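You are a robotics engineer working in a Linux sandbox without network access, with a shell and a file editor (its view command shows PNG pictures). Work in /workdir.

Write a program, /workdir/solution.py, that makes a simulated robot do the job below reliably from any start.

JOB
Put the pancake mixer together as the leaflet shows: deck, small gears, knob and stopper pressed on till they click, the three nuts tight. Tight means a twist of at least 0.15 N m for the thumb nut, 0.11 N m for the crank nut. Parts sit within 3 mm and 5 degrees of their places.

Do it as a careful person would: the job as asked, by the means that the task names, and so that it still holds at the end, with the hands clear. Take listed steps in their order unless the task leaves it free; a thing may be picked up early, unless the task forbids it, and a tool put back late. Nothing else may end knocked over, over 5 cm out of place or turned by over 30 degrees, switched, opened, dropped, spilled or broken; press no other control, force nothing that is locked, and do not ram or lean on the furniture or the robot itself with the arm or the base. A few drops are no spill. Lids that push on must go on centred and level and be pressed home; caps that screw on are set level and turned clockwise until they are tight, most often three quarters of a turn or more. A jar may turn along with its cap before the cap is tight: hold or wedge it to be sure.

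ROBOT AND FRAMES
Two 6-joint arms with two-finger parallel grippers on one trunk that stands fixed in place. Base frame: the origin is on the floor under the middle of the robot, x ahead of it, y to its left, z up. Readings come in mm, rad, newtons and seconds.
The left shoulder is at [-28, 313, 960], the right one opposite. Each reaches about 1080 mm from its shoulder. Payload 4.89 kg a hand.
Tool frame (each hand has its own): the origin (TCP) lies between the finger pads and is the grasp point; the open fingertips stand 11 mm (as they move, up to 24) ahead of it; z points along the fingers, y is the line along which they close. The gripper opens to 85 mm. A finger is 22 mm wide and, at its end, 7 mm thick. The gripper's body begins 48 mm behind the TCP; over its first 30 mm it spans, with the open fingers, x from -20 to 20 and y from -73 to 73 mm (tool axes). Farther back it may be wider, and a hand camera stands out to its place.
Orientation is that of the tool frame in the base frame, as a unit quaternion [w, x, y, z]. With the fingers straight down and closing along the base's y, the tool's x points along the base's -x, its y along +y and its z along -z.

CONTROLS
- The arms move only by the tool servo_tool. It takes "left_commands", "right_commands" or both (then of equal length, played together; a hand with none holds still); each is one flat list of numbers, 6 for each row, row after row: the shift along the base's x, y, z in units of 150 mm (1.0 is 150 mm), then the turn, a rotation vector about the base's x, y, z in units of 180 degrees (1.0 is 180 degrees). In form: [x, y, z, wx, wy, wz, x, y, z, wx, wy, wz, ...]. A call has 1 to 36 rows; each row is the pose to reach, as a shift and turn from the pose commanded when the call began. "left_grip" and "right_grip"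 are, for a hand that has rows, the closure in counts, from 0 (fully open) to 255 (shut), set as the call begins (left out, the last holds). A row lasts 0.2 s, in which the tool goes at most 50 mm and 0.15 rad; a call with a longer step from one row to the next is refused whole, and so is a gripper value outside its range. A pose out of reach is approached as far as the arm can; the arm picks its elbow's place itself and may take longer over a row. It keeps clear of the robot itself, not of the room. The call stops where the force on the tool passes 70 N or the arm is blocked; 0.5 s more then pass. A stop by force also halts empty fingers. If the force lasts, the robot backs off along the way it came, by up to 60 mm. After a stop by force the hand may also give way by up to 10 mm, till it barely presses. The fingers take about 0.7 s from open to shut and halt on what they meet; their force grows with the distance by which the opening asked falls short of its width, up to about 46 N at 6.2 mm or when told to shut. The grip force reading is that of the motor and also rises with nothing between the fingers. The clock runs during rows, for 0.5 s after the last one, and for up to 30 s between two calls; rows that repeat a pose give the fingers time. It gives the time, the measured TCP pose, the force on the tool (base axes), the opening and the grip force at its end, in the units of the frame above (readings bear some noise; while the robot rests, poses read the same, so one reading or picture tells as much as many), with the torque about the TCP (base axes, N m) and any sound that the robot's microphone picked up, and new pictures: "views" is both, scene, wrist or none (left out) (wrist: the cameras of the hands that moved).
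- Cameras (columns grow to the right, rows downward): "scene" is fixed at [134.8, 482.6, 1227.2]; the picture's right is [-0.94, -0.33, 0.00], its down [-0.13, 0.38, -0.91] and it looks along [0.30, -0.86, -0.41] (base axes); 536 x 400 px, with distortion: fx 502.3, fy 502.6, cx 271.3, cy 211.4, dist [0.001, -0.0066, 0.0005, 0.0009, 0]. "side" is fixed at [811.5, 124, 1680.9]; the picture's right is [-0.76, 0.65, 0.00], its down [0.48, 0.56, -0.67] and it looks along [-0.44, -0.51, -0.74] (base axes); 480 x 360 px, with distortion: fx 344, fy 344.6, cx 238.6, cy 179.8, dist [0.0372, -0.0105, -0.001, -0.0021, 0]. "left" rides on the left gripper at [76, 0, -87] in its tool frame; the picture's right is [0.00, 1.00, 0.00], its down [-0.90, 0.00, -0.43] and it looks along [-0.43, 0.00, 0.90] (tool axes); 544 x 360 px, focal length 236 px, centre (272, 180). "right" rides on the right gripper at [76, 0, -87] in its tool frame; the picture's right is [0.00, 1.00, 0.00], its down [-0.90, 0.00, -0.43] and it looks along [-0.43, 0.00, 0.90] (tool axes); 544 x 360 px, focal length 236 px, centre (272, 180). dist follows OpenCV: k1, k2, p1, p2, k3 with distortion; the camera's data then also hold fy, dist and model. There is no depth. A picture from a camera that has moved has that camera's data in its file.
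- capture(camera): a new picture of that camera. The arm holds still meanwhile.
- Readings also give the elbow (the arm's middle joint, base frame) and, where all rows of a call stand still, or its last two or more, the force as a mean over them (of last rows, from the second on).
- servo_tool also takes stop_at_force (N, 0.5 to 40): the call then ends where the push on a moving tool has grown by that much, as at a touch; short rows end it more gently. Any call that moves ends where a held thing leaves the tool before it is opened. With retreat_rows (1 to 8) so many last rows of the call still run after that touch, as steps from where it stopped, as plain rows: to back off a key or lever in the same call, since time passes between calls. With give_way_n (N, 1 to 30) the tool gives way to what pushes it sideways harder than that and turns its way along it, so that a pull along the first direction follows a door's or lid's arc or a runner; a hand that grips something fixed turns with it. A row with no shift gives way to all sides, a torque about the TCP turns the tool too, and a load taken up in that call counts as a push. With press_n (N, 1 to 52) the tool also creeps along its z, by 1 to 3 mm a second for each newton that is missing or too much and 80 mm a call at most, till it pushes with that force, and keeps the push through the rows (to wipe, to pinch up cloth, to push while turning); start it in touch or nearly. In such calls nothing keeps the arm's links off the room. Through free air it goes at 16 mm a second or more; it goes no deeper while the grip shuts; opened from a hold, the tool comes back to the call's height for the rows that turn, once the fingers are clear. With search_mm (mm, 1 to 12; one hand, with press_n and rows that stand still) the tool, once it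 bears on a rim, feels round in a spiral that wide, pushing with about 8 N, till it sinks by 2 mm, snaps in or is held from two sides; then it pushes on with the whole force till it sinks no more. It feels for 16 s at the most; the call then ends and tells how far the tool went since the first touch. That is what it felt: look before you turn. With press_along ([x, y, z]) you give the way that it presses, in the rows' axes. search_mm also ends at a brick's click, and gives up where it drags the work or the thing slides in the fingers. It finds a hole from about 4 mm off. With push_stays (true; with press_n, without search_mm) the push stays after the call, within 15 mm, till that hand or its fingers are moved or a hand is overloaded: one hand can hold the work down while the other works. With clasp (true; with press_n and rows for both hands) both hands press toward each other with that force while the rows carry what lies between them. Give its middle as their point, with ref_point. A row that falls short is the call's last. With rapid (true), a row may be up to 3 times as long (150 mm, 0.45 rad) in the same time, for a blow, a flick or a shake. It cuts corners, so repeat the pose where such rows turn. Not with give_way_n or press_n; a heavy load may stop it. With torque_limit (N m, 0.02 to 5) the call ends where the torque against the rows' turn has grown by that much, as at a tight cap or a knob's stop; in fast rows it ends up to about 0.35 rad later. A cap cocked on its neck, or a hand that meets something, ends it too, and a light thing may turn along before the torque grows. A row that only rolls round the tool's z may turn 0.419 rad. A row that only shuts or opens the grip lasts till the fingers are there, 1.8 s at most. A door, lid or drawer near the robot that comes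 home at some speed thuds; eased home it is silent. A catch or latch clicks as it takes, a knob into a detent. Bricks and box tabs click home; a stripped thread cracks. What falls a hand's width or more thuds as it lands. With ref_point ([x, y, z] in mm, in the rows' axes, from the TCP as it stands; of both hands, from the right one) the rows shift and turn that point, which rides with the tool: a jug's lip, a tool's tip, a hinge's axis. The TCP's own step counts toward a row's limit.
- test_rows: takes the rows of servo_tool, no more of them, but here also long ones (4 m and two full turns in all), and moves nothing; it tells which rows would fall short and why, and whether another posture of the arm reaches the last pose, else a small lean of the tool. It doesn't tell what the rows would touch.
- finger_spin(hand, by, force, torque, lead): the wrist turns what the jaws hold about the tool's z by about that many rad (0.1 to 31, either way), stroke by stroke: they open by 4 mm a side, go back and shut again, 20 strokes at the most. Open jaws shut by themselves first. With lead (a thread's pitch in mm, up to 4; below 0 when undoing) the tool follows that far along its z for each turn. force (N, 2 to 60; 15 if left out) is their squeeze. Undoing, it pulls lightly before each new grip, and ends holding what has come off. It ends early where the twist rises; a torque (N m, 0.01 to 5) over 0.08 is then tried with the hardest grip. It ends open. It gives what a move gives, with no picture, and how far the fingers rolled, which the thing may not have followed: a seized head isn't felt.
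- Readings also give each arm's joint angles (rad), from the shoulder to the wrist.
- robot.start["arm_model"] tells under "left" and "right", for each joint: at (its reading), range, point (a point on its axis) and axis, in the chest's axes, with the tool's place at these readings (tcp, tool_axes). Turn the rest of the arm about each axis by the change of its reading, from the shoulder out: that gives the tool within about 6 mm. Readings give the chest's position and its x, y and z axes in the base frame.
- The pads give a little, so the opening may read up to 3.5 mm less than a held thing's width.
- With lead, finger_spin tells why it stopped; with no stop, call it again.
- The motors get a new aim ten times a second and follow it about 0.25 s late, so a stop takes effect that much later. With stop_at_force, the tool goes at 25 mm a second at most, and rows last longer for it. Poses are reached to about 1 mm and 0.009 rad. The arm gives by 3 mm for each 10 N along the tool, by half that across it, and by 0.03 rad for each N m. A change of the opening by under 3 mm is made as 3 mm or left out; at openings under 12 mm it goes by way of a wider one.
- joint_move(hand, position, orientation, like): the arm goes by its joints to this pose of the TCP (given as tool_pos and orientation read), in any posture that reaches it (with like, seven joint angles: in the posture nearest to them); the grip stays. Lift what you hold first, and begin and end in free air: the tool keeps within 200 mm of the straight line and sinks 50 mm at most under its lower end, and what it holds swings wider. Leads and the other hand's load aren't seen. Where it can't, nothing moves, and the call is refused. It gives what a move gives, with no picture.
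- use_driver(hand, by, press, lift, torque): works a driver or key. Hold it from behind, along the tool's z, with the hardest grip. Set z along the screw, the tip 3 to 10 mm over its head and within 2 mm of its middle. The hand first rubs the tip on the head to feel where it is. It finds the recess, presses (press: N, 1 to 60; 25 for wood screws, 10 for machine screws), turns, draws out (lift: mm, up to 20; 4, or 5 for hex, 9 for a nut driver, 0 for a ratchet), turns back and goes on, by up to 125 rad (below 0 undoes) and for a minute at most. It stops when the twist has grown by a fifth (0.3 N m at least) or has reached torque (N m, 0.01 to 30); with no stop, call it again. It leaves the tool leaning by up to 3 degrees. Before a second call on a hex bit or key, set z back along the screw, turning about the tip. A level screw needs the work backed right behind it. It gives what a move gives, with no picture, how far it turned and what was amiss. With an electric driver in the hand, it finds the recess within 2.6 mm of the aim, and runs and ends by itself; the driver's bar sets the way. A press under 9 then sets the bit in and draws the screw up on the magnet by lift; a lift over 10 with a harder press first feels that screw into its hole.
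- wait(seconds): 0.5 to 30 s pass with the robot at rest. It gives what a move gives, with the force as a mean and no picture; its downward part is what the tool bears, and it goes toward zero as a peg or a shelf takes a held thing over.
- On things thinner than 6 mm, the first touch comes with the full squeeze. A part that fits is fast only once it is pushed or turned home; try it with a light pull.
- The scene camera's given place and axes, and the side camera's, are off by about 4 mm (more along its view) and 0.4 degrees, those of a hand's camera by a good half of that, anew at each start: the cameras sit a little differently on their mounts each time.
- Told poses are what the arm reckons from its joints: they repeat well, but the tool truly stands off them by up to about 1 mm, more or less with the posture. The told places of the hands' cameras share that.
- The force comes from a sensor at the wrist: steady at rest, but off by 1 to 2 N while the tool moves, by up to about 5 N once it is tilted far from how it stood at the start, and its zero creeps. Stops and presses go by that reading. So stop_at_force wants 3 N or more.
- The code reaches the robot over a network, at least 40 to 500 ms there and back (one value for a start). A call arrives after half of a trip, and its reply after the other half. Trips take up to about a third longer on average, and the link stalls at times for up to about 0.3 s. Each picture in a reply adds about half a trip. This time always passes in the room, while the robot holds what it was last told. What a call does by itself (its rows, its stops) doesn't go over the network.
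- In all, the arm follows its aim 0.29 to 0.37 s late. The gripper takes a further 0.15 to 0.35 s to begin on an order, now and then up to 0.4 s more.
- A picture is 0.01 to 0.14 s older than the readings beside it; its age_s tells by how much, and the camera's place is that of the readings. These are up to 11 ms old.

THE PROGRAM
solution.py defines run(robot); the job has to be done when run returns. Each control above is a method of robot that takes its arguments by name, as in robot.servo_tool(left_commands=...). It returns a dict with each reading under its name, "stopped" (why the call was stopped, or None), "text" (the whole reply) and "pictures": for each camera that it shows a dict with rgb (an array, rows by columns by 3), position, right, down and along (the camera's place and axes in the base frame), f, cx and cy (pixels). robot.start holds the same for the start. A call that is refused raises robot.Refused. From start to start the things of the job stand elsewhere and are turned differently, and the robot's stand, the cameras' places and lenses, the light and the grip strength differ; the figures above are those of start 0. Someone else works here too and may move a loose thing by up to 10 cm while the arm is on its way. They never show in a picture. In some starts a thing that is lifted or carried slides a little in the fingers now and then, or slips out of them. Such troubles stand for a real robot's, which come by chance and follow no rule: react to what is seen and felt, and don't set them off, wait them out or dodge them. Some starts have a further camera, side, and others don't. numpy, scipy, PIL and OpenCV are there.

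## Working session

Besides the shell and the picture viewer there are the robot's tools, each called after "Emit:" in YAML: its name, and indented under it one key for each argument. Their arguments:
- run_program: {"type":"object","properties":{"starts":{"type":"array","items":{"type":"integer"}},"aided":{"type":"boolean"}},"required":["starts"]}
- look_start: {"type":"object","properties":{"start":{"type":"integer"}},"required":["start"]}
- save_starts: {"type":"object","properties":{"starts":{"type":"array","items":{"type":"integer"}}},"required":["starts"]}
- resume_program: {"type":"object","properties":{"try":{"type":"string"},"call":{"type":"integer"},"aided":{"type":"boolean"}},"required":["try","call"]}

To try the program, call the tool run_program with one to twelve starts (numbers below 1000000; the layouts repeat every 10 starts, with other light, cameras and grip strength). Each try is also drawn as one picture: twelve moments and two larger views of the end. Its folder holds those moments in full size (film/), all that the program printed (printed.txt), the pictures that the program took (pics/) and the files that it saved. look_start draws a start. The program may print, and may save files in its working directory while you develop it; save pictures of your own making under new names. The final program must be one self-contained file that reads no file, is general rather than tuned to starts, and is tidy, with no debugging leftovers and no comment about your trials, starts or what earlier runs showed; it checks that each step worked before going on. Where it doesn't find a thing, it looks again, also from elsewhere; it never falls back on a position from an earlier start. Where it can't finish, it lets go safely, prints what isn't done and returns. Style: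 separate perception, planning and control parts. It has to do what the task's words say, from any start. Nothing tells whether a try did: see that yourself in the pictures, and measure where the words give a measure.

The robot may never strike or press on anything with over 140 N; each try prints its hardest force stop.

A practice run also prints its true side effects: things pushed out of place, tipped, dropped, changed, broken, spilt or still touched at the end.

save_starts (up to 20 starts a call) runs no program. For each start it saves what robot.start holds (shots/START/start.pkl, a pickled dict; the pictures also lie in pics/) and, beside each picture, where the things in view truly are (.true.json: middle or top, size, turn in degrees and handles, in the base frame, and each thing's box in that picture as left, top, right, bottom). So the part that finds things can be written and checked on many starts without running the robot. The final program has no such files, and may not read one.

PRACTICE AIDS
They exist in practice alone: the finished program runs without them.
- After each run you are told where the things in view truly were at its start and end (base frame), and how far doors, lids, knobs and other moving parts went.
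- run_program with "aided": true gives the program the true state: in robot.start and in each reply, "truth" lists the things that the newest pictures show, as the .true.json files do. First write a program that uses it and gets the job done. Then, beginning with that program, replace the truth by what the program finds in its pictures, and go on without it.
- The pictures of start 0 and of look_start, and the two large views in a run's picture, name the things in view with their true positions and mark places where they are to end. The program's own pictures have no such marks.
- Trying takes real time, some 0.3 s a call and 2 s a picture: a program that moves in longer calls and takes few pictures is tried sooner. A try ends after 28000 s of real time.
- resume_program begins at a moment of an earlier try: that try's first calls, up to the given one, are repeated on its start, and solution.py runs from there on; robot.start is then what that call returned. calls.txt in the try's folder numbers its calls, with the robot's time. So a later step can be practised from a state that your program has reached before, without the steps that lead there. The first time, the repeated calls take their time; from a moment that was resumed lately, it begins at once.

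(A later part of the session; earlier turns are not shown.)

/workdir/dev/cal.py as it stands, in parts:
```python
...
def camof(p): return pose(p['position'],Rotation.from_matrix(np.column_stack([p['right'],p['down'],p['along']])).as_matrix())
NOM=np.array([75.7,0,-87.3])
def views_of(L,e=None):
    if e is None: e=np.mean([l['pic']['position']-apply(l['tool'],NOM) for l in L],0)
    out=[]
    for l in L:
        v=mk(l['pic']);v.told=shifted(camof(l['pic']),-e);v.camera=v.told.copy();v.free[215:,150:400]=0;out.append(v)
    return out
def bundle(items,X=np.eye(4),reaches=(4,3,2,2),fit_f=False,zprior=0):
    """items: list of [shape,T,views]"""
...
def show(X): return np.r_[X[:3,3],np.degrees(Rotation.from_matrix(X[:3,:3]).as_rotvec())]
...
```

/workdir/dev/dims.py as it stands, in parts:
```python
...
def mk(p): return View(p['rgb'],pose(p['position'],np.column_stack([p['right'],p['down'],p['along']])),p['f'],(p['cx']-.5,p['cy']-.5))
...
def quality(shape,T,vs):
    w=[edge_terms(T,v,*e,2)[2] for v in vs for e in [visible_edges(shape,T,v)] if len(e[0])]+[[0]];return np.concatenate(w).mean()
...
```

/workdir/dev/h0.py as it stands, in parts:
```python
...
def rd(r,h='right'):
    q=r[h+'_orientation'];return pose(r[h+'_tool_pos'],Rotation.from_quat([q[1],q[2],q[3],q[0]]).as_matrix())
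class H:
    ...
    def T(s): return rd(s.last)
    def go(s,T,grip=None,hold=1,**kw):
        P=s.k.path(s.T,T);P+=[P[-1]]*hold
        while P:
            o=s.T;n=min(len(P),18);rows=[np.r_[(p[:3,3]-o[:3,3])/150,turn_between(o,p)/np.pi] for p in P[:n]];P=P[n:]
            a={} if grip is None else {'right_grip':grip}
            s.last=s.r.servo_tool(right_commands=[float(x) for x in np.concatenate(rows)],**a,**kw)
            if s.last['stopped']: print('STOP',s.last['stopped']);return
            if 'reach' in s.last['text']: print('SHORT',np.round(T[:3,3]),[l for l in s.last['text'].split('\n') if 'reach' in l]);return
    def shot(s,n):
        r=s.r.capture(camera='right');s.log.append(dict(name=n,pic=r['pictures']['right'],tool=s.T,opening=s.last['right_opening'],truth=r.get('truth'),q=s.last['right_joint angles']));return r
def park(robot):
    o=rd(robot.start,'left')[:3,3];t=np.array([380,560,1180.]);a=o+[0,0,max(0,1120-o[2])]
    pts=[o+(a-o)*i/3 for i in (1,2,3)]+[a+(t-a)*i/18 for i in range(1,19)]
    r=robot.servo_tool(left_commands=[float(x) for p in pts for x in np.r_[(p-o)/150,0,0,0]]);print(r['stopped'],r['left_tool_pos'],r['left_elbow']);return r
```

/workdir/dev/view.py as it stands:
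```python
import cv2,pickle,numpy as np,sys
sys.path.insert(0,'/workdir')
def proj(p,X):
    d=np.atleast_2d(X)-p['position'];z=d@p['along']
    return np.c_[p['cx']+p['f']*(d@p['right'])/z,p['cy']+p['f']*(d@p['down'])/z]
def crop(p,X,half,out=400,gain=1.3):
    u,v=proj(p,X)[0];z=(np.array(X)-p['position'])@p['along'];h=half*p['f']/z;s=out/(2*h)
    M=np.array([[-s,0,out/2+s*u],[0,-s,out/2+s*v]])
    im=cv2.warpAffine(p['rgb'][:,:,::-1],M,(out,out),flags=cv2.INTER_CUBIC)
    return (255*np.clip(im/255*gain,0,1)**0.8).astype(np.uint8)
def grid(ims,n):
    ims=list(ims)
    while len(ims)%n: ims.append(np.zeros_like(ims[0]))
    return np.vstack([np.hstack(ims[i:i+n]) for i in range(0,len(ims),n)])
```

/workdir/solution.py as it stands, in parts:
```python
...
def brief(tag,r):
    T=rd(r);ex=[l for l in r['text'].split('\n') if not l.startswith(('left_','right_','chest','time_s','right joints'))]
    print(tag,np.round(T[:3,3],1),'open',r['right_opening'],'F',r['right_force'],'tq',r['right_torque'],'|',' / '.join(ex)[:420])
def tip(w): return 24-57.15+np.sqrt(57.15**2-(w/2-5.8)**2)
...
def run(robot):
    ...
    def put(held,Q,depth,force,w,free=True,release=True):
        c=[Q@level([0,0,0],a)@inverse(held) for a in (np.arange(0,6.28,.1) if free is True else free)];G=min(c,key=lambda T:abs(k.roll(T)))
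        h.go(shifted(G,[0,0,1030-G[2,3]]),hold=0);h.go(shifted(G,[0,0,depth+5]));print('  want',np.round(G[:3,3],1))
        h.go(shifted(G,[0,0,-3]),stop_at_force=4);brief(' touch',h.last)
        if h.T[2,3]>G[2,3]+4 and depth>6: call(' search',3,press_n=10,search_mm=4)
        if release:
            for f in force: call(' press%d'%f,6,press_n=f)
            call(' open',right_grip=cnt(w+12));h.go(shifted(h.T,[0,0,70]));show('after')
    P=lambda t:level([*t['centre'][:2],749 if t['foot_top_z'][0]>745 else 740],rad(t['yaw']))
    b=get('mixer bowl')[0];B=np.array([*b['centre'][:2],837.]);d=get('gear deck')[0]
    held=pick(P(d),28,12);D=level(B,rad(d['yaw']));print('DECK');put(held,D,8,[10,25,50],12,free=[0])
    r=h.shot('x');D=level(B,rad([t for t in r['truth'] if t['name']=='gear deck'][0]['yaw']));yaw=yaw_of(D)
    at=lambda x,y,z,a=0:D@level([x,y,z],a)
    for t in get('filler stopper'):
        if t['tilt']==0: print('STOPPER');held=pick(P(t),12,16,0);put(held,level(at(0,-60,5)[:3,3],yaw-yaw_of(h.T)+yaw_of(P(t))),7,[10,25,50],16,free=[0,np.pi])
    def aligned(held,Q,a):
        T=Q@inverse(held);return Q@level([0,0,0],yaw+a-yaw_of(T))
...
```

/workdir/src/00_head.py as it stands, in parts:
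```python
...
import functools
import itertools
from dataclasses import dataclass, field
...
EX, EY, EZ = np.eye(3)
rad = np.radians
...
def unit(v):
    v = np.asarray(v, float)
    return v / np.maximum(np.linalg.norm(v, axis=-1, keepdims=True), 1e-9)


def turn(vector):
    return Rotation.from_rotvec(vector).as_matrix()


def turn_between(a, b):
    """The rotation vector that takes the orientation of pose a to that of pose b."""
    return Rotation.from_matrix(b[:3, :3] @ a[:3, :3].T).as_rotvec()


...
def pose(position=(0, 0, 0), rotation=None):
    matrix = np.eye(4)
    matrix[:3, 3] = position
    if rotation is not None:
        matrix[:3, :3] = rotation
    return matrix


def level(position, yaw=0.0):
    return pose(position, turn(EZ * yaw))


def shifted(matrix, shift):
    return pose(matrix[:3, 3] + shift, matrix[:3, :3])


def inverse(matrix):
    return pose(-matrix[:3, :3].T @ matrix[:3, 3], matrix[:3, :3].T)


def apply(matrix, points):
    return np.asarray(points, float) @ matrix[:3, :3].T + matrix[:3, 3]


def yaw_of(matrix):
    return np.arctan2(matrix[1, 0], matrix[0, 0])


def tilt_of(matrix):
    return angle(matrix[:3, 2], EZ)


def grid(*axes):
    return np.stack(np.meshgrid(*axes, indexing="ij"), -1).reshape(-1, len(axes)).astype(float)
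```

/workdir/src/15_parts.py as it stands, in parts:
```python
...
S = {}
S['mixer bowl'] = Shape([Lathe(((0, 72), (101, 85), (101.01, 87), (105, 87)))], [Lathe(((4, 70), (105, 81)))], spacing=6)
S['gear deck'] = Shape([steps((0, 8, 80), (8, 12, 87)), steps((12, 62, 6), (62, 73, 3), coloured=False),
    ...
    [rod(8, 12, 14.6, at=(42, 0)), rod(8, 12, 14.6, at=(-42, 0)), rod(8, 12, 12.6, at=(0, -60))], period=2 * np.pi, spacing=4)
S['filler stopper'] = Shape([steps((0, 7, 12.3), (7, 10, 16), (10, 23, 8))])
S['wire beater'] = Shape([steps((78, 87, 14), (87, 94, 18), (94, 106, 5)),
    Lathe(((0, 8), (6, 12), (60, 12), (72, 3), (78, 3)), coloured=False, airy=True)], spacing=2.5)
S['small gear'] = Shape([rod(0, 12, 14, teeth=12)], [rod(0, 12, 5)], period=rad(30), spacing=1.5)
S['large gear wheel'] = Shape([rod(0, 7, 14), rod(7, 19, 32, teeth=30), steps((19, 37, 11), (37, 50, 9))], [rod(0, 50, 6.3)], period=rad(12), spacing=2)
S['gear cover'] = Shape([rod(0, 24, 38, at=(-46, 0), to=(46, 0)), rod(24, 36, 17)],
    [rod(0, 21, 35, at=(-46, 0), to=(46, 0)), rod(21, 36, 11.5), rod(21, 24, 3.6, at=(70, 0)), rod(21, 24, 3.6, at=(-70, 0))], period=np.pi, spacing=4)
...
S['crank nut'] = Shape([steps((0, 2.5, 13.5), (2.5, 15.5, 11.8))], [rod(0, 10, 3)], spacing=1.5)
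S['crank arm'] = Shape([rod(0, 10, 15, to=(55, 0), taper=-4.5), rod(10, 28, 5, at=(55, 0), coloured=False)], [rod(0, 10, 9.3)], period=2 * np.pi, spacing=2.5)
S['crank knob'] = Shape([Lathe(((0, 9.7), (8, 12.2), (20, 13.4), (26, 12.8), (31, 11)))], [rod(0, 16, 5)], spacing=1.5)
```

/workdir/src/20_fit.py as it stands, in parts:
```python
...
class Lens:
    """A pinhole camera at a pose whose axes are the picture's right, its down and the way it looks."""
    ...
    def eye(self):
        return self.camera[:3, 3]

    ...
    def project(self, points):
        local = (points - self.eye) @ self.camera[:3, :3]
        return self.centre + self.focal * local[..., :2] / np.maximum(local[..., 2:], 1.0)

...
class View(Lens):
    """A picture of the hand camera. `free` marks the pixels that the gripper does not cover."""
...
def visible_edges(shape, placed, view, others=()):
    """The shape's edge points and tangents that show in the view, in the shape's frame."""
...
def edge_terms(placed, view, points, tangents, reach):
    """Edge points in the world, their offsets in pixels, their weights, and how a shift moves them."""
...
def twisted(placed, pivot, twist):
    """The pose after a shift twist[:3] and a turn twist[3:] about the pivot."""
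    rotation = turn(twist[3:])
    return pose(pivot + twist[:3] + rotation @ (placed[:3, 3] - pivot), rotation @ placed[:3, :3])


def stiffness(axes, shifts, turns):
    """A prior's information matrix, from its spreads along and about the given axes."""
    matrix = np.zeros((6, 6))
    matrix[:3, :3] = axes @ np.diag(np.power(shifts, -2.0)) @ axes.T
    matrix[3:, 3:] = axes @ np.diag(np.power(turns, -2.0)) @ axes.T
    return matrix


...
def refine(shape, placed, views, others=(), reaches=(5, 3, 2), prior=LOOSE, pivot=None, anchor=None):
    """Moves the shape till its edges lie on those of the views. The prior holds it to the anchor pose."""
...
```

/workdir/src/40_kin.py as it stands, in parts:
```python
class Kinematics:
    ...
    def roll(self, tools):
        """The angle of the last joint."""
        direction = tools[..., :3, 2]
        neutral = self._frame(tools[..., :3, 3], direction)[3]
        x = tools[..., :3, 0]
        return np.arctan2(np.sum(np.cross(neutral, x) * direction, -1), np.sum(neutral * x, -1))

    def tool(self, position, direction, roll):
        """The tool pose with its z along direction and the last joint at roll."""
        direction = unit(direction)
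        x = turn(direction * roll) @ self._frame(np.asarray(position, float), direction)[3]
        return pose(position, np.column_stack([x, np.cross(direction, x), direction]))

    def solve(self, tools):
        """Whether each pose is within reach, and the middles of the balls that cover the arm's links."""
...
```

View /workdir/runs/009_start8/film.png

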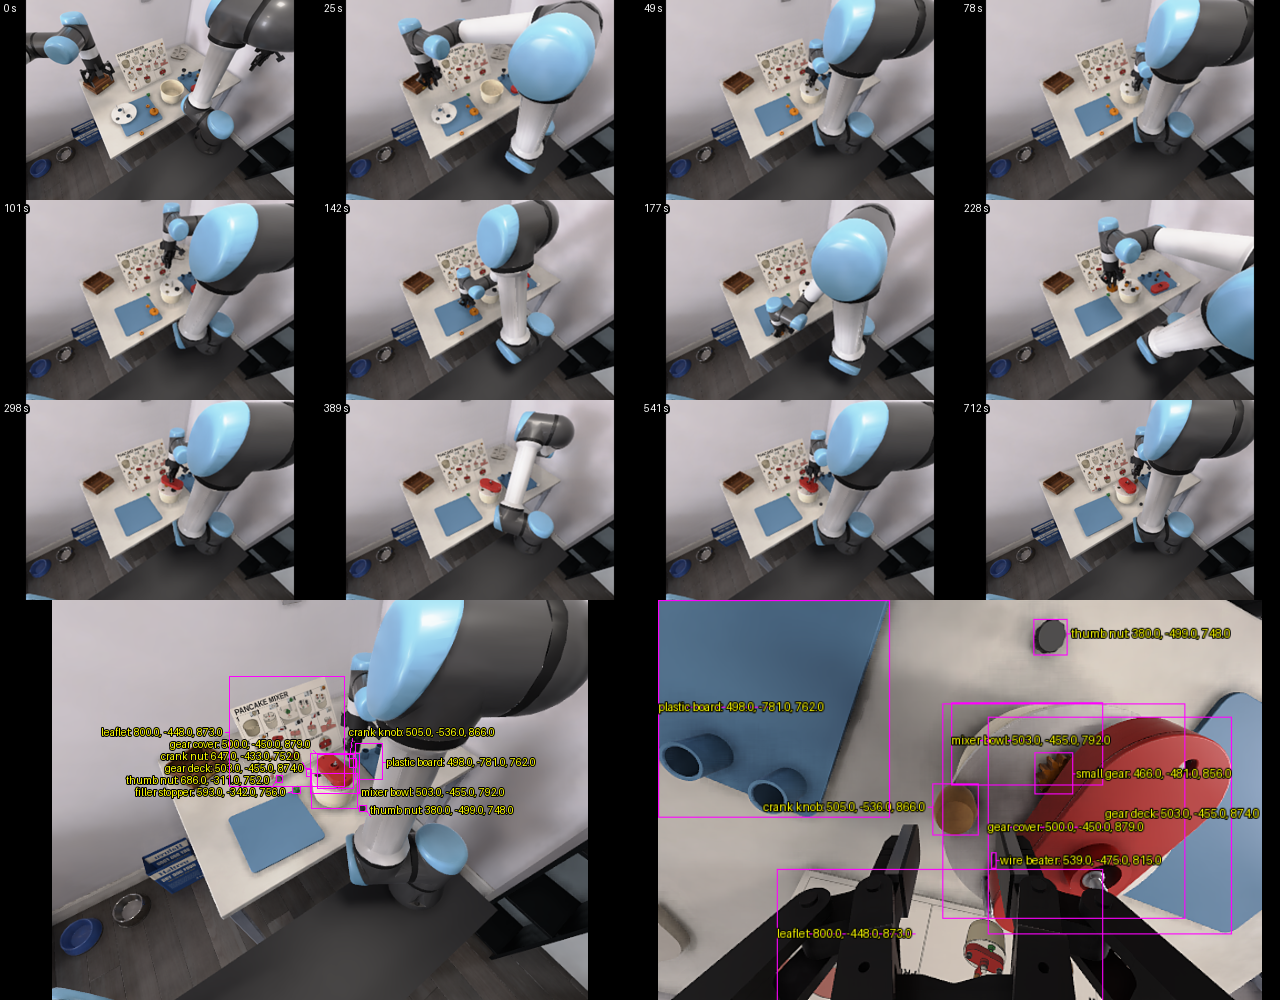

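```bash
cd /workdir
cat > src/12_gripper.py <<'E'


def box_corners(box):
    return grid(*box)


def box_points(box, spacing):
    """Points all over the faces of a box, given by its ranges in x, y and z."""
    points = grid(*(np.linspace(low, high, 2 + int((high - low) / spacing)) for low, high in box))
    return points[np.isclose(points[:, :, None], np.array(box, float)).any((1, 2))]


def fingertip(opening):
    """How far the fingertips stand ahead of the TCP; the fingers swing on links."""
    link = 57.15
    return 24 - link + np.sqrt(link ** 2 - (opening / 2 - 5.8) ** 2)


def gripper_boxes(opening):
    """Boxes that cover the fingers and boxes that cover the rest of the hand, in the tool frame."""
    half, tip = opening / 2, fingertip(opening)
    wide = max(half + 32, 62)
    finger = [((-11, 11), (half, half + 7), (tip - 37.5, tip)),
              ((-7.5, 7.5), (half + 7, half + 13), (tip - 30, tip - 5.5)),
              ((-13.5, 13.5), (half + 7, half + 20), (tip - 40, tip - 30)),
              ((-20, 20), (half + 1, half + 32), (tip - 58, tip - 38))]
    hand = [((-20, 20), (-wide, wide), (-80, -48)), ((-20, 20), (half + 1, wide), (-48, max(tip - 52, -47))),
            ((-20, 20), (-wide, -half - 1), (-48, max(tip - 52, -47))), ((-38, 38), (-55, 55), (-155, -80)),
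            ((-60, -36), (-18, 18), (-114, -70)), ((38, 100), (-22, 22), (-120, -80))]
    return finger + [(x, (-y[1], -y[0]), z) for x, y, z in finger], hand


@functools.lru_cache(maxsize=None)
def gripper_points(opening):
    fingers, hand = gripper_boxes(opening)
    return np.vstack([box_points(b, 6) for b in fingers]), np.vstack([box_points(b, 14) for b in hand])
E
sed -i 's/^import itertools/import functools\nimport itertools/' src/00_head.py
sed -i "s/\['00_head','10_shapes','15_parts','20_fit'\]/['00_head','10_shapes','12_gripper','15_parts','20_fit']/" dev/dims.py
cd dev && cat > t1.py <<'E'
from cal import *
L=pickle.load(open('/workdir/runs/008_start7/log.pkl','rb'))['log']
D=[l for l in L if l['name'] in('roll','tilt','shift','low')]
c,s=np.cos(rad(25.5)),np.sin(rad(25.5))
Rn=Rotation.from_matrix([ (inverse(l['tool'])@camof(l['pic']))[:3,:3] for l in L]).mean().as_matrix();print(np.round(Rn,4).tolist())
N=pose(NOM,Rn)
for mode in('cam','tool','mix','avg'):
    vs=views_of(D)
    for v,l in zip(vs,D):
        t=l['tool']@N
        if mode=='tool': v.told=t
        if mode=='mix': v.told=pose(l['tool'][:3,3]+v.told[:3,:3]@Rn.T@NOM,v.told[:3,:3])
        if mode=='avg': v.told=pose((t[:3,3]+v.told[:3,3])/2,turn(turn_between(t,v.told)/2)@t[:3,:3])
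    sh=S['gear deck'];it=[[sh,level([499,-80,749],rad(31)),vs]];X=bundle(it,reaches=(6,4,3,2,2));T=it[0][1]
    E=np.array([refine(sh,T,[v],reaches=(2,2),prior=stiffness(np.eye(3),(9,9,1e-3),(1e-4,1e-4,1e-2)))[:3,3]-T[:3,3] for v in vs])
    print(mode,show(X),T[:3,3],round(quality(sh,T,vs),3),E.std(0))
ims=[]
L5=pickle.load(open('/workdir/runs/005_start0/log.pkl','rb'));L5=L5['log'] if isinstance(L5,dict) else L5
for l in [l for l in L if l['name']=='fingers']:
    v=mk(l['pic']);v.camera=N@X;im=cv2.resize(np.clip(l['pic']['rgb'][180:,:,::-1]*1.6,0,255).astype(np.uint8),None,fx=1.5,fy=1.5)
    for b in gripper_boxes(l['opening'])[0]+gripper_boxes(l['opening'])[1][:3]:
        cv2.polylines(im,[cv2.convexHull(np.int32((v.project(box_corners(b))-[0,180]+.5)*1.5))],True,(0,255,255))
    ims.append(im)
cv2.imwrite('/workdir/tmp/a.png',V.grid(ims,2))
E
python3 t1.py
```

```text
[[0.0001, -0.9026, -0.4304], [1.0, 0.0001, 0.0001], [-0.0001, -0.4304, 0.9026]]
cam [ 0.67  2.25 -0.25  0.   -0.02 -0.29] [499.59 -79.99 749.36] 0.742 [0.15 0.15 0.  ]
tool [ 0.61  2.32 -0.05  0.05 -0.01 -0.38] [499.31 -79.85 749.12] 0.735 [0.17 0.17 0.  ]
mix [ 0.49  2.33  0.01  0.05  0.01 -0.34] [499.48 -79.94 749.06] 0.74 [0.15 0.15 0.  ]
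avg [ 0.65  2.32 -0.16  0.03 -0.02 -0.34] [499.45 -79.92 749.24] 0.748 [0.14 0.14 0.  ]
```

View /workdir/tmp/a.png

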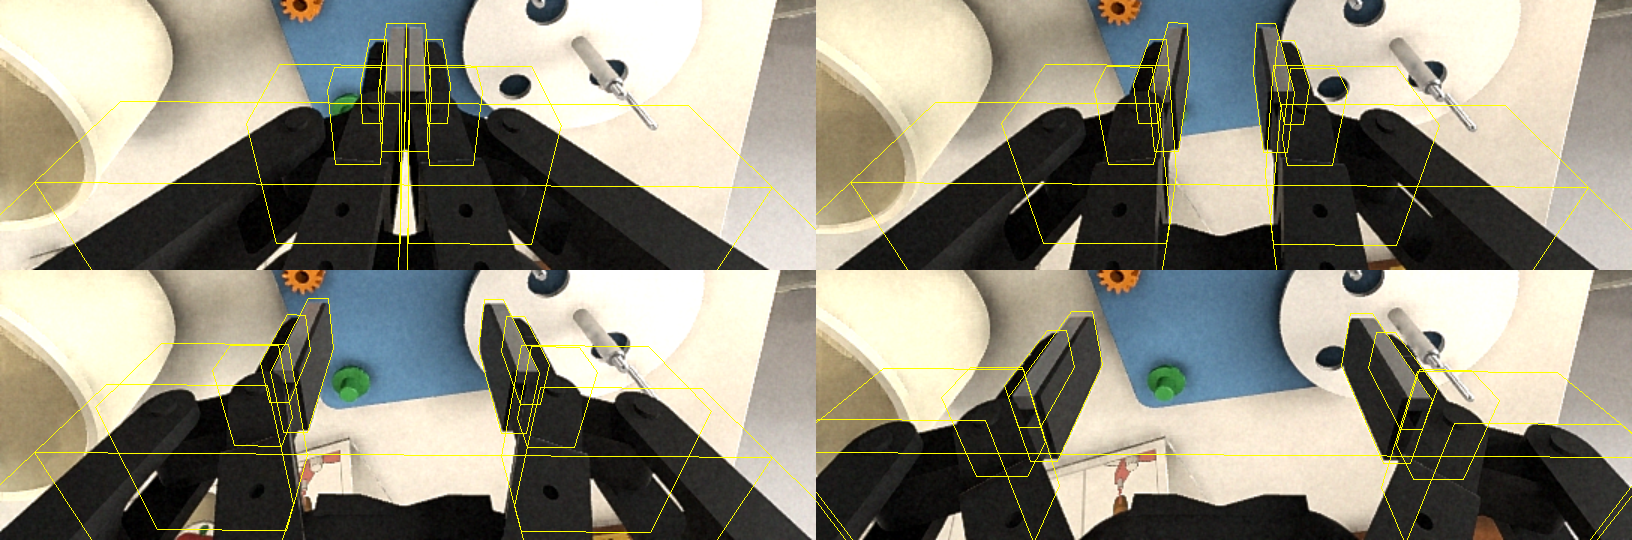

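```bash
cd /workdir && cat > src/22_camera.py <<'E'


NOMINAL_MOUNT = pose((75.7, 0, -87.3), [[0, -0.9026, -0.4304], [1, 0, 0], [0, -0.4304, 0.9026]])


class HandCamera:
    """Turns the hand camera's pictures into views, and finds out how the camera really sits on the hand."""

    def __init__(self):
        self.mount = NOMINAL_MOUNT

    def view(self, picture, tool, opening):
        lens = Lens(self.mount, picture["f"], (picture["cx"] - 0.5, picture["cy"] - 0.5))
        covered = np.zeros(picture["rgb"].shape[:2], np.uint8)
        fingers, hand = gripper_boxes(opening)
        for box in fingers + hand[:3]:
            cv2.fillConvexPoly(covered, cv2.convexHull(np.int32(np.round(lens.project(box_corners(box))))), 1)
        view = View(picture["rgb"], tool @ self.mount, lens.focal, lens.centre, cv2.dilate(covered, np.ones((5, 5))) == 0)
        view.tool = tool
        return view

    def calibrate(self, shape, placed, views):
        """Fits the mount and the shape's pose together, to views from several sides; returns that pose."""
        prior = np.diag([0.01] * 6 + [1.0] * 3 + [1e5] * 3)
        for reach in (7, 5, 3, 2, 2):
            edges = [(view, *visible_edges(shape, placed, view)) for view in views]
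            for _ in range(3):
                error = inverse(NOMINAL_MOUNT) @ self.mount
                system, pull = prior.copy(), -prior @ np.r_[np.zeros(6), error[:3, 3], turn_between(np.eye(4), error)]
                for view, points, tangents in (entry for entry in edges if len(entry[1]) > 5):
                    world, offsets, weights, gain = edge_terms(placed, view, points, tangents, reach)
                    axes = view.camera[:3, :3]
                    rows = np.c_[gain, np.cross(world - placed[:3, 3], gain),
                                 -gain @ axes, -np.cross(world - view.eye, gain) @ axes]
                    system += rows.T @ (rows * weights[:, None])
                    pull += rows.T @ (weights * offsets)
                step = np.linalg.solve(system, pull)
                placed = twisted(placed, placed[:3, 3], step[:6])
                self.mount = self.mount @ pose(step[6:9], turn(step[9:]))
                for view in views:
                    view.camera = view.tool @ self.mount
        return placed
E
cat > dev/e7.py <<'E'
np.set_printoptions(precision=2,suppress=True,linewidth=200)
def brief(tag,r):
    T=rd(r);ex=[l[:90] for l in r['text'].split('\n') if l and not l.startswith(('left_','right_','chest','time_s','right joints','head pan'))]
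    print(tag,np.round(T[:3,3],1),'open',r['right_opening'],'F',r['right_force'],'tq',r['right_torque'],'|',' / '.join(ex)[:420])
tip=fingertip
def cnt(w): return int(np.interp(w,[0,8.4,18.4,24.8,32.4,45.2,54.8,72.4,85.2],[255,230,200,180,160,120,90,40,0]))
def quality(shape,T,vs,others=()):
    return np.concatenate([edge_terms(T,v,*e,2)[2] for v in vs for e in [visible_edges(shape,T,v,others)] if len(e[0])]+[[0]]).mean()
def delta(a,b): return np.r_[b[:3,3]-a[:3,3],np.degrees(turn_between(a,b))]
class X:
  def __init__(s,robot):
    s.robot=robot;s.h=H(robot);s.k=s.h.k;s.cam=HandCamera();s.things={};s.fitted=[];s.log=[]
  def call(s,tag,n=1,rows=None,**kw):
    s.h.last=s.robot.servo_tool(right_commands=rows or [0.0]*6*n,**kw)
    if tag: brief(tag,s.h.last)
    return s.h.last
  def look(s,n=''):
    r=s.call('',views='wrist');s.truth=r['truth'];v=s.cam.view(r['pictures']['right'],s.h.T,r['right_opening'])
    s.log.append(dict(name=n,pic=r['pictures']['right'],tool=s.h.T,opening=r['right_opening'],truth=r['truth']));return v
  def up(s,z): s.h.go(shifted(s.h.T,[0,0,max(0,z-s.h.T[2,3])]),hold=0)
  def over(s,T,z,**kw): s.up(z);s.h.go(shifted(T,[0,0,max(0,z-T[2,3])]),hold=0,**kw);s.h.go(T)
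  def aim(s,c,d,roll,dist,z=0):
    p=np.array(c,float)
    for i in range(4):
        T=s.k.tool(p,d,roll);R=T[:3,:3];p=c-R@np.array([-0.40,0,0.916])*dist-R@[76,0,-87.4]
    s.over(s.k.tool(p,d,roll),z);return s.look()
  def settle(s,T,tag=''):
    e=[]
    for i in range(4):
        d=delta(T,s.h.T);e.append((round(float(np.linalg.norm(d[:2])),2),round(float(np.linalg.norm(d[3:])),2)))
        if e[-1][0]<.2 and e[-1][1]<.15: break
        s.h.go(T)
    print('  settle',tag,e)
  def vert(s,p,yaw):
    return min([pose(p,turn(EZ*(yaw+a))@np.diag([-1,1,-1.])) for a in (0,np.pi)],key=lambda T:abs(s.k.roll(T)))
  def locate(s,t):
    sh=S[t['name']];z=749 if t['foot_top_z'][0]>745 else 740;c=np.r_[t['centre'][:2],z+sh.height*.7]
    s.up(980);vs=[s.aim(c,-EZ,rad(r),max(sh.radius*2.2,250 if c[1]<-550 and sh.height<100 else 190),980 if r==-60 else 0) for r in(-60,60)]
    t=min([u for u in s.truth if u['name']==t['name']],key=lambda u:np.linalg.norm(np.subtract(u['centre'],t['centre'])))
    out=[]
    for i in range(4 if 0<sh.period<1 else 1):
        T=level([0,0,0],rad(t['yaw'])+sh.period*i/4);T=shifted(T,np.r_[(t['centre']-apply(T,sh.middle))[:2],z])
        T=refine(sh,T,vs,reaches=(4,3,2),prior=stiffness(np.eye(3),(9,9,.1),(1e-4,1e-4,1)));out.append((quality(sh,T,vs),T))
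    q,T=max(out,key=lambda a:a[0]);print(t['name'].upper(),t['tilt'],'q %.2f'%q,apply(T,sh.middle)-t['centre']);return T
  def pick(s,t,tipz,w,yaw=None):
    P=s.locate(t);p=P[:3,3]+[0,0,tipz+tip(w)];G=s.k.tool(p,-EZ,0) if yaw is None else s.vert(p,yaw_of(P))
    s.h.go(shifted(G,[0,0,s.h.T[2,3]-G[2,3]]),grip=cnt(w+14));s.h.go(shifted(G,[0,0,20]));s.h.go(G,stop_at_force=8);s.settle(G);s.call(' grip',right_grip=255)
    s.held=inverse(s.h.T)@P;s.sh=S[t['name']];s.w=w;s.up(1020)
  def deck(s,vs,others=()):
    D=refine(S['gear deck'],s.D,vs,others=[(sh,s.D@q) for sh,q in s.fitted]+list(others),reaches=(4,2,2),prior=stiffness(np.eye(3),(3,3,.03),(1e-4,1e-4,.05)))
    print('  deck moved',delta(s.D,D));s.D=D
  def hover(s,seat,depth,yaws,err=(0,0),deck=True):
    Q=s.D@seat
    G=min([Q@level([0,0,0],a)@inverse(s.held) for a in yaws(Q@inverse(s.held))],key=lambda T:abs(s.k.roll(T)));rel=inverse(s.D)@G@s.held
    s.over(shifted(G,[0,0,depth+8]),1020);v=s.look('hover');P=s.h.T@s.held
    if deck: s.deck([v],[(s.sh,P)])
    P2=refine(s.sh,P,[v],reaches=(3,2,2),prior=stiffness(s.h.T[:3,:3],(1,.2,.5),(.002,.01,.01)));print('  in hand',delta(s.held,inverse(s.h.T)@P2),'q %.2f'%quality(s.sh,P2,[v]))
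    s.rel=rel;G=shifted(s.D@rel@inverse(s.held),np.r_[err,0]);s.settle(shifted(G,[0,0,depth+4]));return G
  def down(s,G):
    s.h.go(shifted(G,[0,0,-3]),stop_at_force=4);print('  touch at',delta(G,s.h.T),s.h.last['right_force'],'snap' in s.h.last['text'])
  def press(s,G,forces):
    for f in forces:
        r=s.call('',5,press_n=f);print('  press',f,delta(G,s.h.T)[:3],r['right_force'],[l for l in r['text'].split('\n') if 'heard' in l])
        if 'snap' in r['text'] or 'click' in r['text']: break
  def release(s,n,fit=True):
    s.call('',right_grip=cnt(s.w+10));s.up(s.h.T[2,3]+30);s.up(960)
    if fit: s.fitted.append((s.sh,s.rel))
    v=s.look('after '+n);s.deck([v]);print('  truth',[(t['name'],t['centre'],t['yaw'],t['tilt']) for t in s.truth if (n in t['name'] or t['name']=='gear deck') and np.hypot(*(np.array(t['centre'])[:2]-s.D[:2,3]))<90])
  def along(s,a): return lambda T:[yaw_of(s.D)+a-yaw_of(T),yaw_of(s.D)+a-yaw_of(T)+np.pi]
  def screw(s,G,tq):
    s.press(G,[6])
    for i in range(3):
        s.h.last=s.robot.finger_spin(hand='right',by=25,force=15,torque=tq,lead=1.0);brief('  spin',s.h.last);print('   z',delta(G,s.h.T)[:3])
        if 'stopped' in s.h.last['text']: break
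def run(robot):
    s=X(robot);h=s.h;h.last=park(robot);k=s.k
    try: job(s,h,k)
    finally: pickle.dump(dict(log=s.log,mount=s.cam.mount),open('log.pkl','wb'))
def job(s,h,k):
    s.up(1050);things={}
    for p in ([450,-200,1050],[450,-750,1050]):
        h.go(k.tool(p,-EZ,0));s.look('survey')
        for t in s.truth: things[(t['name'],tuple(t['centre']))]=t
    get=lambda n:[t for t in things.values() if t['name']==n and t['tilt'] in(0,180)]
    d=get('gear deck')[0];c=np.r_[d['centre'][:2],765.];f=unit(np.r_[(c-k.base)[:2],0]);e=np.cross(EZ,f)
    vs=[s.aim(c,-EZ+t,rad(r),250,900) for t,r in [(0*f,-120),(e*.45,-90),(f*.45,0),(-e*.45,0),(0*f,60),(e*.45,90),(0*f,150)]]
    P=s.cam.calibrate(S['gear deck'],level([*c[:2],749],rad(d['yaw'])),vs);print('mount',delta(NOMINAL_MOUNT,s.cam.mount),P[:3,3])
    b=get('mixer bowl')[0];c=np.r_[b['centre'][:2],830.];s.up(980)
    vs=[s.aim(c,-EZ,rad(r),260) for r in (90,0,-90)];B=refine(S['mixer bowl'],level([*c[:2],740]),vs);print('bowl',B[:3,3],np.degrees(tilt_of(B)))
    s.pick(d,15,12);s.D=level([*B[:2,3],837],yaw_of(h.T@s.held));same=lambda T:[0]
    G=s.hover(np.eye(4),8,same,deck=False);s.down(G);s.press(G,[10,20,30,45]);s.release('deck',False)
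    for t in get('filler stopper'): s.pick(t,11.5,16);G=s.hover(level([0,-60,5]),7,s.along(np.pi/2));s.down(G);s.press(G,[10,20,30,45]);s.release('stopper')
    for t,x in zip(get('wire beater'),(42,-42)): s.pick(t,95.5,10);G=s.hover(level([x,0,-75]),87,s.along(0));s.down(G);s.press(G,[8]);s.release('beater')
    for t,x in zip(get('small gear'),(42,-42)): s.pick(t,2,23);G=s.hover(level([x,0,19]),12,s.along(0));s.down(G);s.press(G,[10,20,30,45]);s.release('small')
    s.pick(get('large gear wheel')[0],22,22);G=s.hover(level([0,0,12]),61,s.along(0));s.down(G);s.press(G,[8]);s.release('large')
    s.pick(get('gear cover')[0],25.5,34,0);G=s.hover(level([0,0,12]),61,lambda T:[0,np.pi]);s.down(G);s.press(G,[8]);s.release('cover')
    for t,x in zip(get('thumb nut'),(70,-70)): s.pick(t,4.5,24);G=s.hover(level([x,0,36]),12,s.along(0));s.down(G);s.screw(G,.2);s.release('thumb')
    s.pick(get('crank arm')[0],1.5,29,0);G=s.hover(level([0,0,49],np.pi/2),24,same);s.down(G);s.press(G,[8]);s.release('crank arm')
    for t in get('crank nut'): s.pick(t,4.5,24);G=s.hover(level([0,0,62]),11,s.along(0));s.down(G);s.screw(G,.15);s.release('crank')
    for t in get('crank knob'): s.pick(t,10,26);G=s.hover(level([0,55,59]),18,s.along(np.pi/2));s.down(G);s.press(G,[10,20,30,45]);s.release('crank')
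E
sed -i "s/if s.last\['stopped'\]: print('STOP',s.last\['stopped'\]);return/if s.last['stopped']: return/" dev/h0.py
cat src/00_head.py src/10_shapes.py src/12_gripper.py src/15_parts.py src/20_fit.py src/22_camera.py src/40_kin.py dev/h0.py dev/e7.py > solution.py; python3 -c "import solution"
```

```text
(no output)
```

Emit:
run_program:
  starts: [8]
  aided: true

```text
start 8: the program ran to its end; ended at 1146 s after 448 calls; force stops 0; side effects: none; picture: runs/010_start8/film.png
truly, at the start (base frame, mm): mixer bowl middle [484.0, -484.0, 792.0], turned 97.0 degrees; wire beater middle [599.0, -692.0, 802.0], turned -97.0 degrees; wire beater middle [489.0, -844.0, 802.0], turned -86.0 degrees; large gear wheel middle [424.0, -290.0, 774.0], turned 160.0 degrees; gear cover middle [425.0, -733.0, 767.0], turned -97.0 degrees; crank arm middle [511.0, -913.0, 763.0], turned 167.0 degrees; gear deck middle [532.0, -111.0, 785.0], turned -159.0 degrees; small gear middle [496.0, -280.0, 755.0], turned 100.0 degrees; small gear middle [335.0, -142.0, 746.0], turned 38.0 degrees; thumb nut middle [512.0, -771.0, 757.0], turned 26.0 degrees; thumb nut middle [594.0, -895.0, 757.0], turned -169.0 degrees; crank nut middle [366.0, -891.0, 757.0], turned -163.0 degrees; crank knob middle [544.0, -822.0, 764.0], turned 25.0 degrees; filler stopper middle [593.0, -342.0, 756.0], turned -177.0 degrees; plastic board middle [483.0, -191.0, 744.0], turned -93.0 degrees; plastic board middle [498.0, -781.0, 762.0], turned -97.0 degrees
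truly, at the end (base frame, mm): mixer bowl middle [482.0, -483.0, 792.0], turned 85.0 degrees; wire beater middle [441.0, -489.0, 815.0], turned -49.0 degrees; wire beater middle [524.0, -477.0, 815.0], turned -18.0 degrees; large gear wheel middle [482.0, -483.0, 875.0], turned 170.0 degrees; gear cover middle [482.0, -484.0, 868.0], turned 9.0 degrees; crank arm middle [485.0, -509.0, 901.0], turned -84.0 degrees; gear deck middle [482.0, -483.0, 874.0], turned -171.0 degrees; small gear middle [441.0, -489.0, 864.0], turned 108.0 degrees; small gear middle [524.0, -477.0, 864.0], turned 22.0 degrees; thumb nut middle [413.0, -494.0, 883.0], turned 55.0 degrees; thumb nut middle [555.0, -352.0, 748.0], turned 70.0 degrees; crank nut middle [482.0, -483.0, 908.0], turned -82.0 degrees; crank knob middle [500.0, -537.0, 922.0], turned 8.0 degrees; filler stopper middle [593.0, -342.0, 756.0], turned -177.0 degrees; plastic board middle [498.0, -781.0, 762.0], turned -97.0 degrees; leaflet middle [800.0, -448.0, 873.0], turned -86.0 degrees
0.    0.   -2.36]
  in hand [-0.25 -0.29 -0.75  0.02 -0.67  0.06] q 0.59
  settle  [(5.32, 2.62), (0.23, 0.46), (0.26, 0.09), (0.83, 0.37)]
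  touch at [ 0.21 -0.03  1.77  0.24 -0.02 -0.03] [0.4, -0.2, 1.5] False
  press 8 [0.11 0.07 1.67] [-0.7, 0.2, 5.7] []
  deck moved [-0.17  0.02  0.    0.    0.   -2.81]
  truth [('crank arm', [489.0, -510.0, 901.0], -71.0, 5), ('gear deck', [481.0, -485.0, 874.0], -163.0, 0)]
CRANK NUT 0 q 0.54 [-1.58 -0.25 -0.22]
  settle  [(0.26, 0.44), (0.35, 0.35), (0.66, 0.35), (0.33, 0.62)]
 grip [ 364.3 -891.7  777.3] open 24.5 F [0.1, 0.1, 0.8] tq [0.0, -0.01, 0.02] | 
  deck moved [-0.   -0.34  0.01  0.   -0.   -0.28]
  in hand [ 0.24 -0.04 -0.15  0.   -0.04 -0.  ] q 0.38
  settle  [(0.5, 0.61), (0.9, 0.14), (0.45, 0.14), (0.82, 0.14)]
  touch at [-0.01  0.25 10.02 -0.31 -0.06  0.  ] [-0.5, -0.3, 0.5] False
  press 6 [-0.51  0.15  7.82] [-2.0, -1.0, -0.4] []
  spin [ 483.1 -484.5  932.5] open 36.0 F [0.3, -0.2, -0.3] tq [0.05, 0.01, 0.02] | fingers rolled: 19.024 / strokes: 7
   z [2.19 1.75 5.12]
  spin [ 482.7 -484.2  930. ] open 36.0 F [0.0, 0.2, -0.1] tq [0.0, 0.0, 0.0] | fingers rolled: 15.708 / strokes: 6
   z [1.79 2.05 2.62]
  spin [ 482.1 -484.6  930. ] open 36.9 F [0.4, -0.1, -0.2] tq [0.02, 0.05, 0.02] | fingers rolled: 2.234 / strokes: 3 / stopped: the twist at the wrist rose to the torque asked for
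   z [1.19 1.65 2.62]
  deck moved [ 1.82  1.92  0.   -0.   -0.    1.82]
  truth [('crank arm', [487.0, -508.0, 902.0], -81.0, 2), ('gear deck', [482.0, -483.0, 874.0], -171.0, 0), ('crank nut', [482.0, -483.0, 909.0], -82.0, 0)]
CRANK KNOB 0 q 0.62 [-1.03 -1.11  0.45]
  settle  [(0.29, 0.47), (0.53, 0.12), (0.52, 0.12), (0.62, 0.12)]
 grip [ 543.1 -823.7  783.3] open 26.0 F [0.0, 0.0, 0.3] tq [0.03, 0.0, 0.01] | 
  deck moved [-0.11 -0.71  0.   -0.    0.   -0.91]
  in hand [ 0.31 -0.2   0.63 -0.   -0.39 -0.  ] q 0.49
  settle  [(1.46, 0.7), (0.16, 0.44), (0.88, 0.21), (0.66, 0.21)]
  touch at [-0.1   0.32 18.33 -0.19 -0.26 -0.25] [0.4, 0.5, 1.3] False
  press 10 [ 0.2   0.12 17.93] [-0.3, 0.6, 9.7] []
  press 20 [ 0.9  -0.78 16.73] [0.9, -1.2, 18.2] []
  press 30 [ 2.3  -0.58 13.93] [3.6, -1.9, 27.9] []
  press 45 [ 2.3  -0.48  6.23] [0.4, 0.8, 40.5] ['heard: pop']
  deck moved [ 0.21  0.54  0.   -0.    0.    0.27]
  truth [('crank arm', [485.0, -509.0, 901.0], -84.0, 2), ('gear deck', [482.0, -483.0, 874.0], -171.0, 0), ('crank nut', [482.0, -483.0, 908.0], -82.0, 0), ('crank knob', [500.0, -537.0, 922.0], 8.0, 47)]
```

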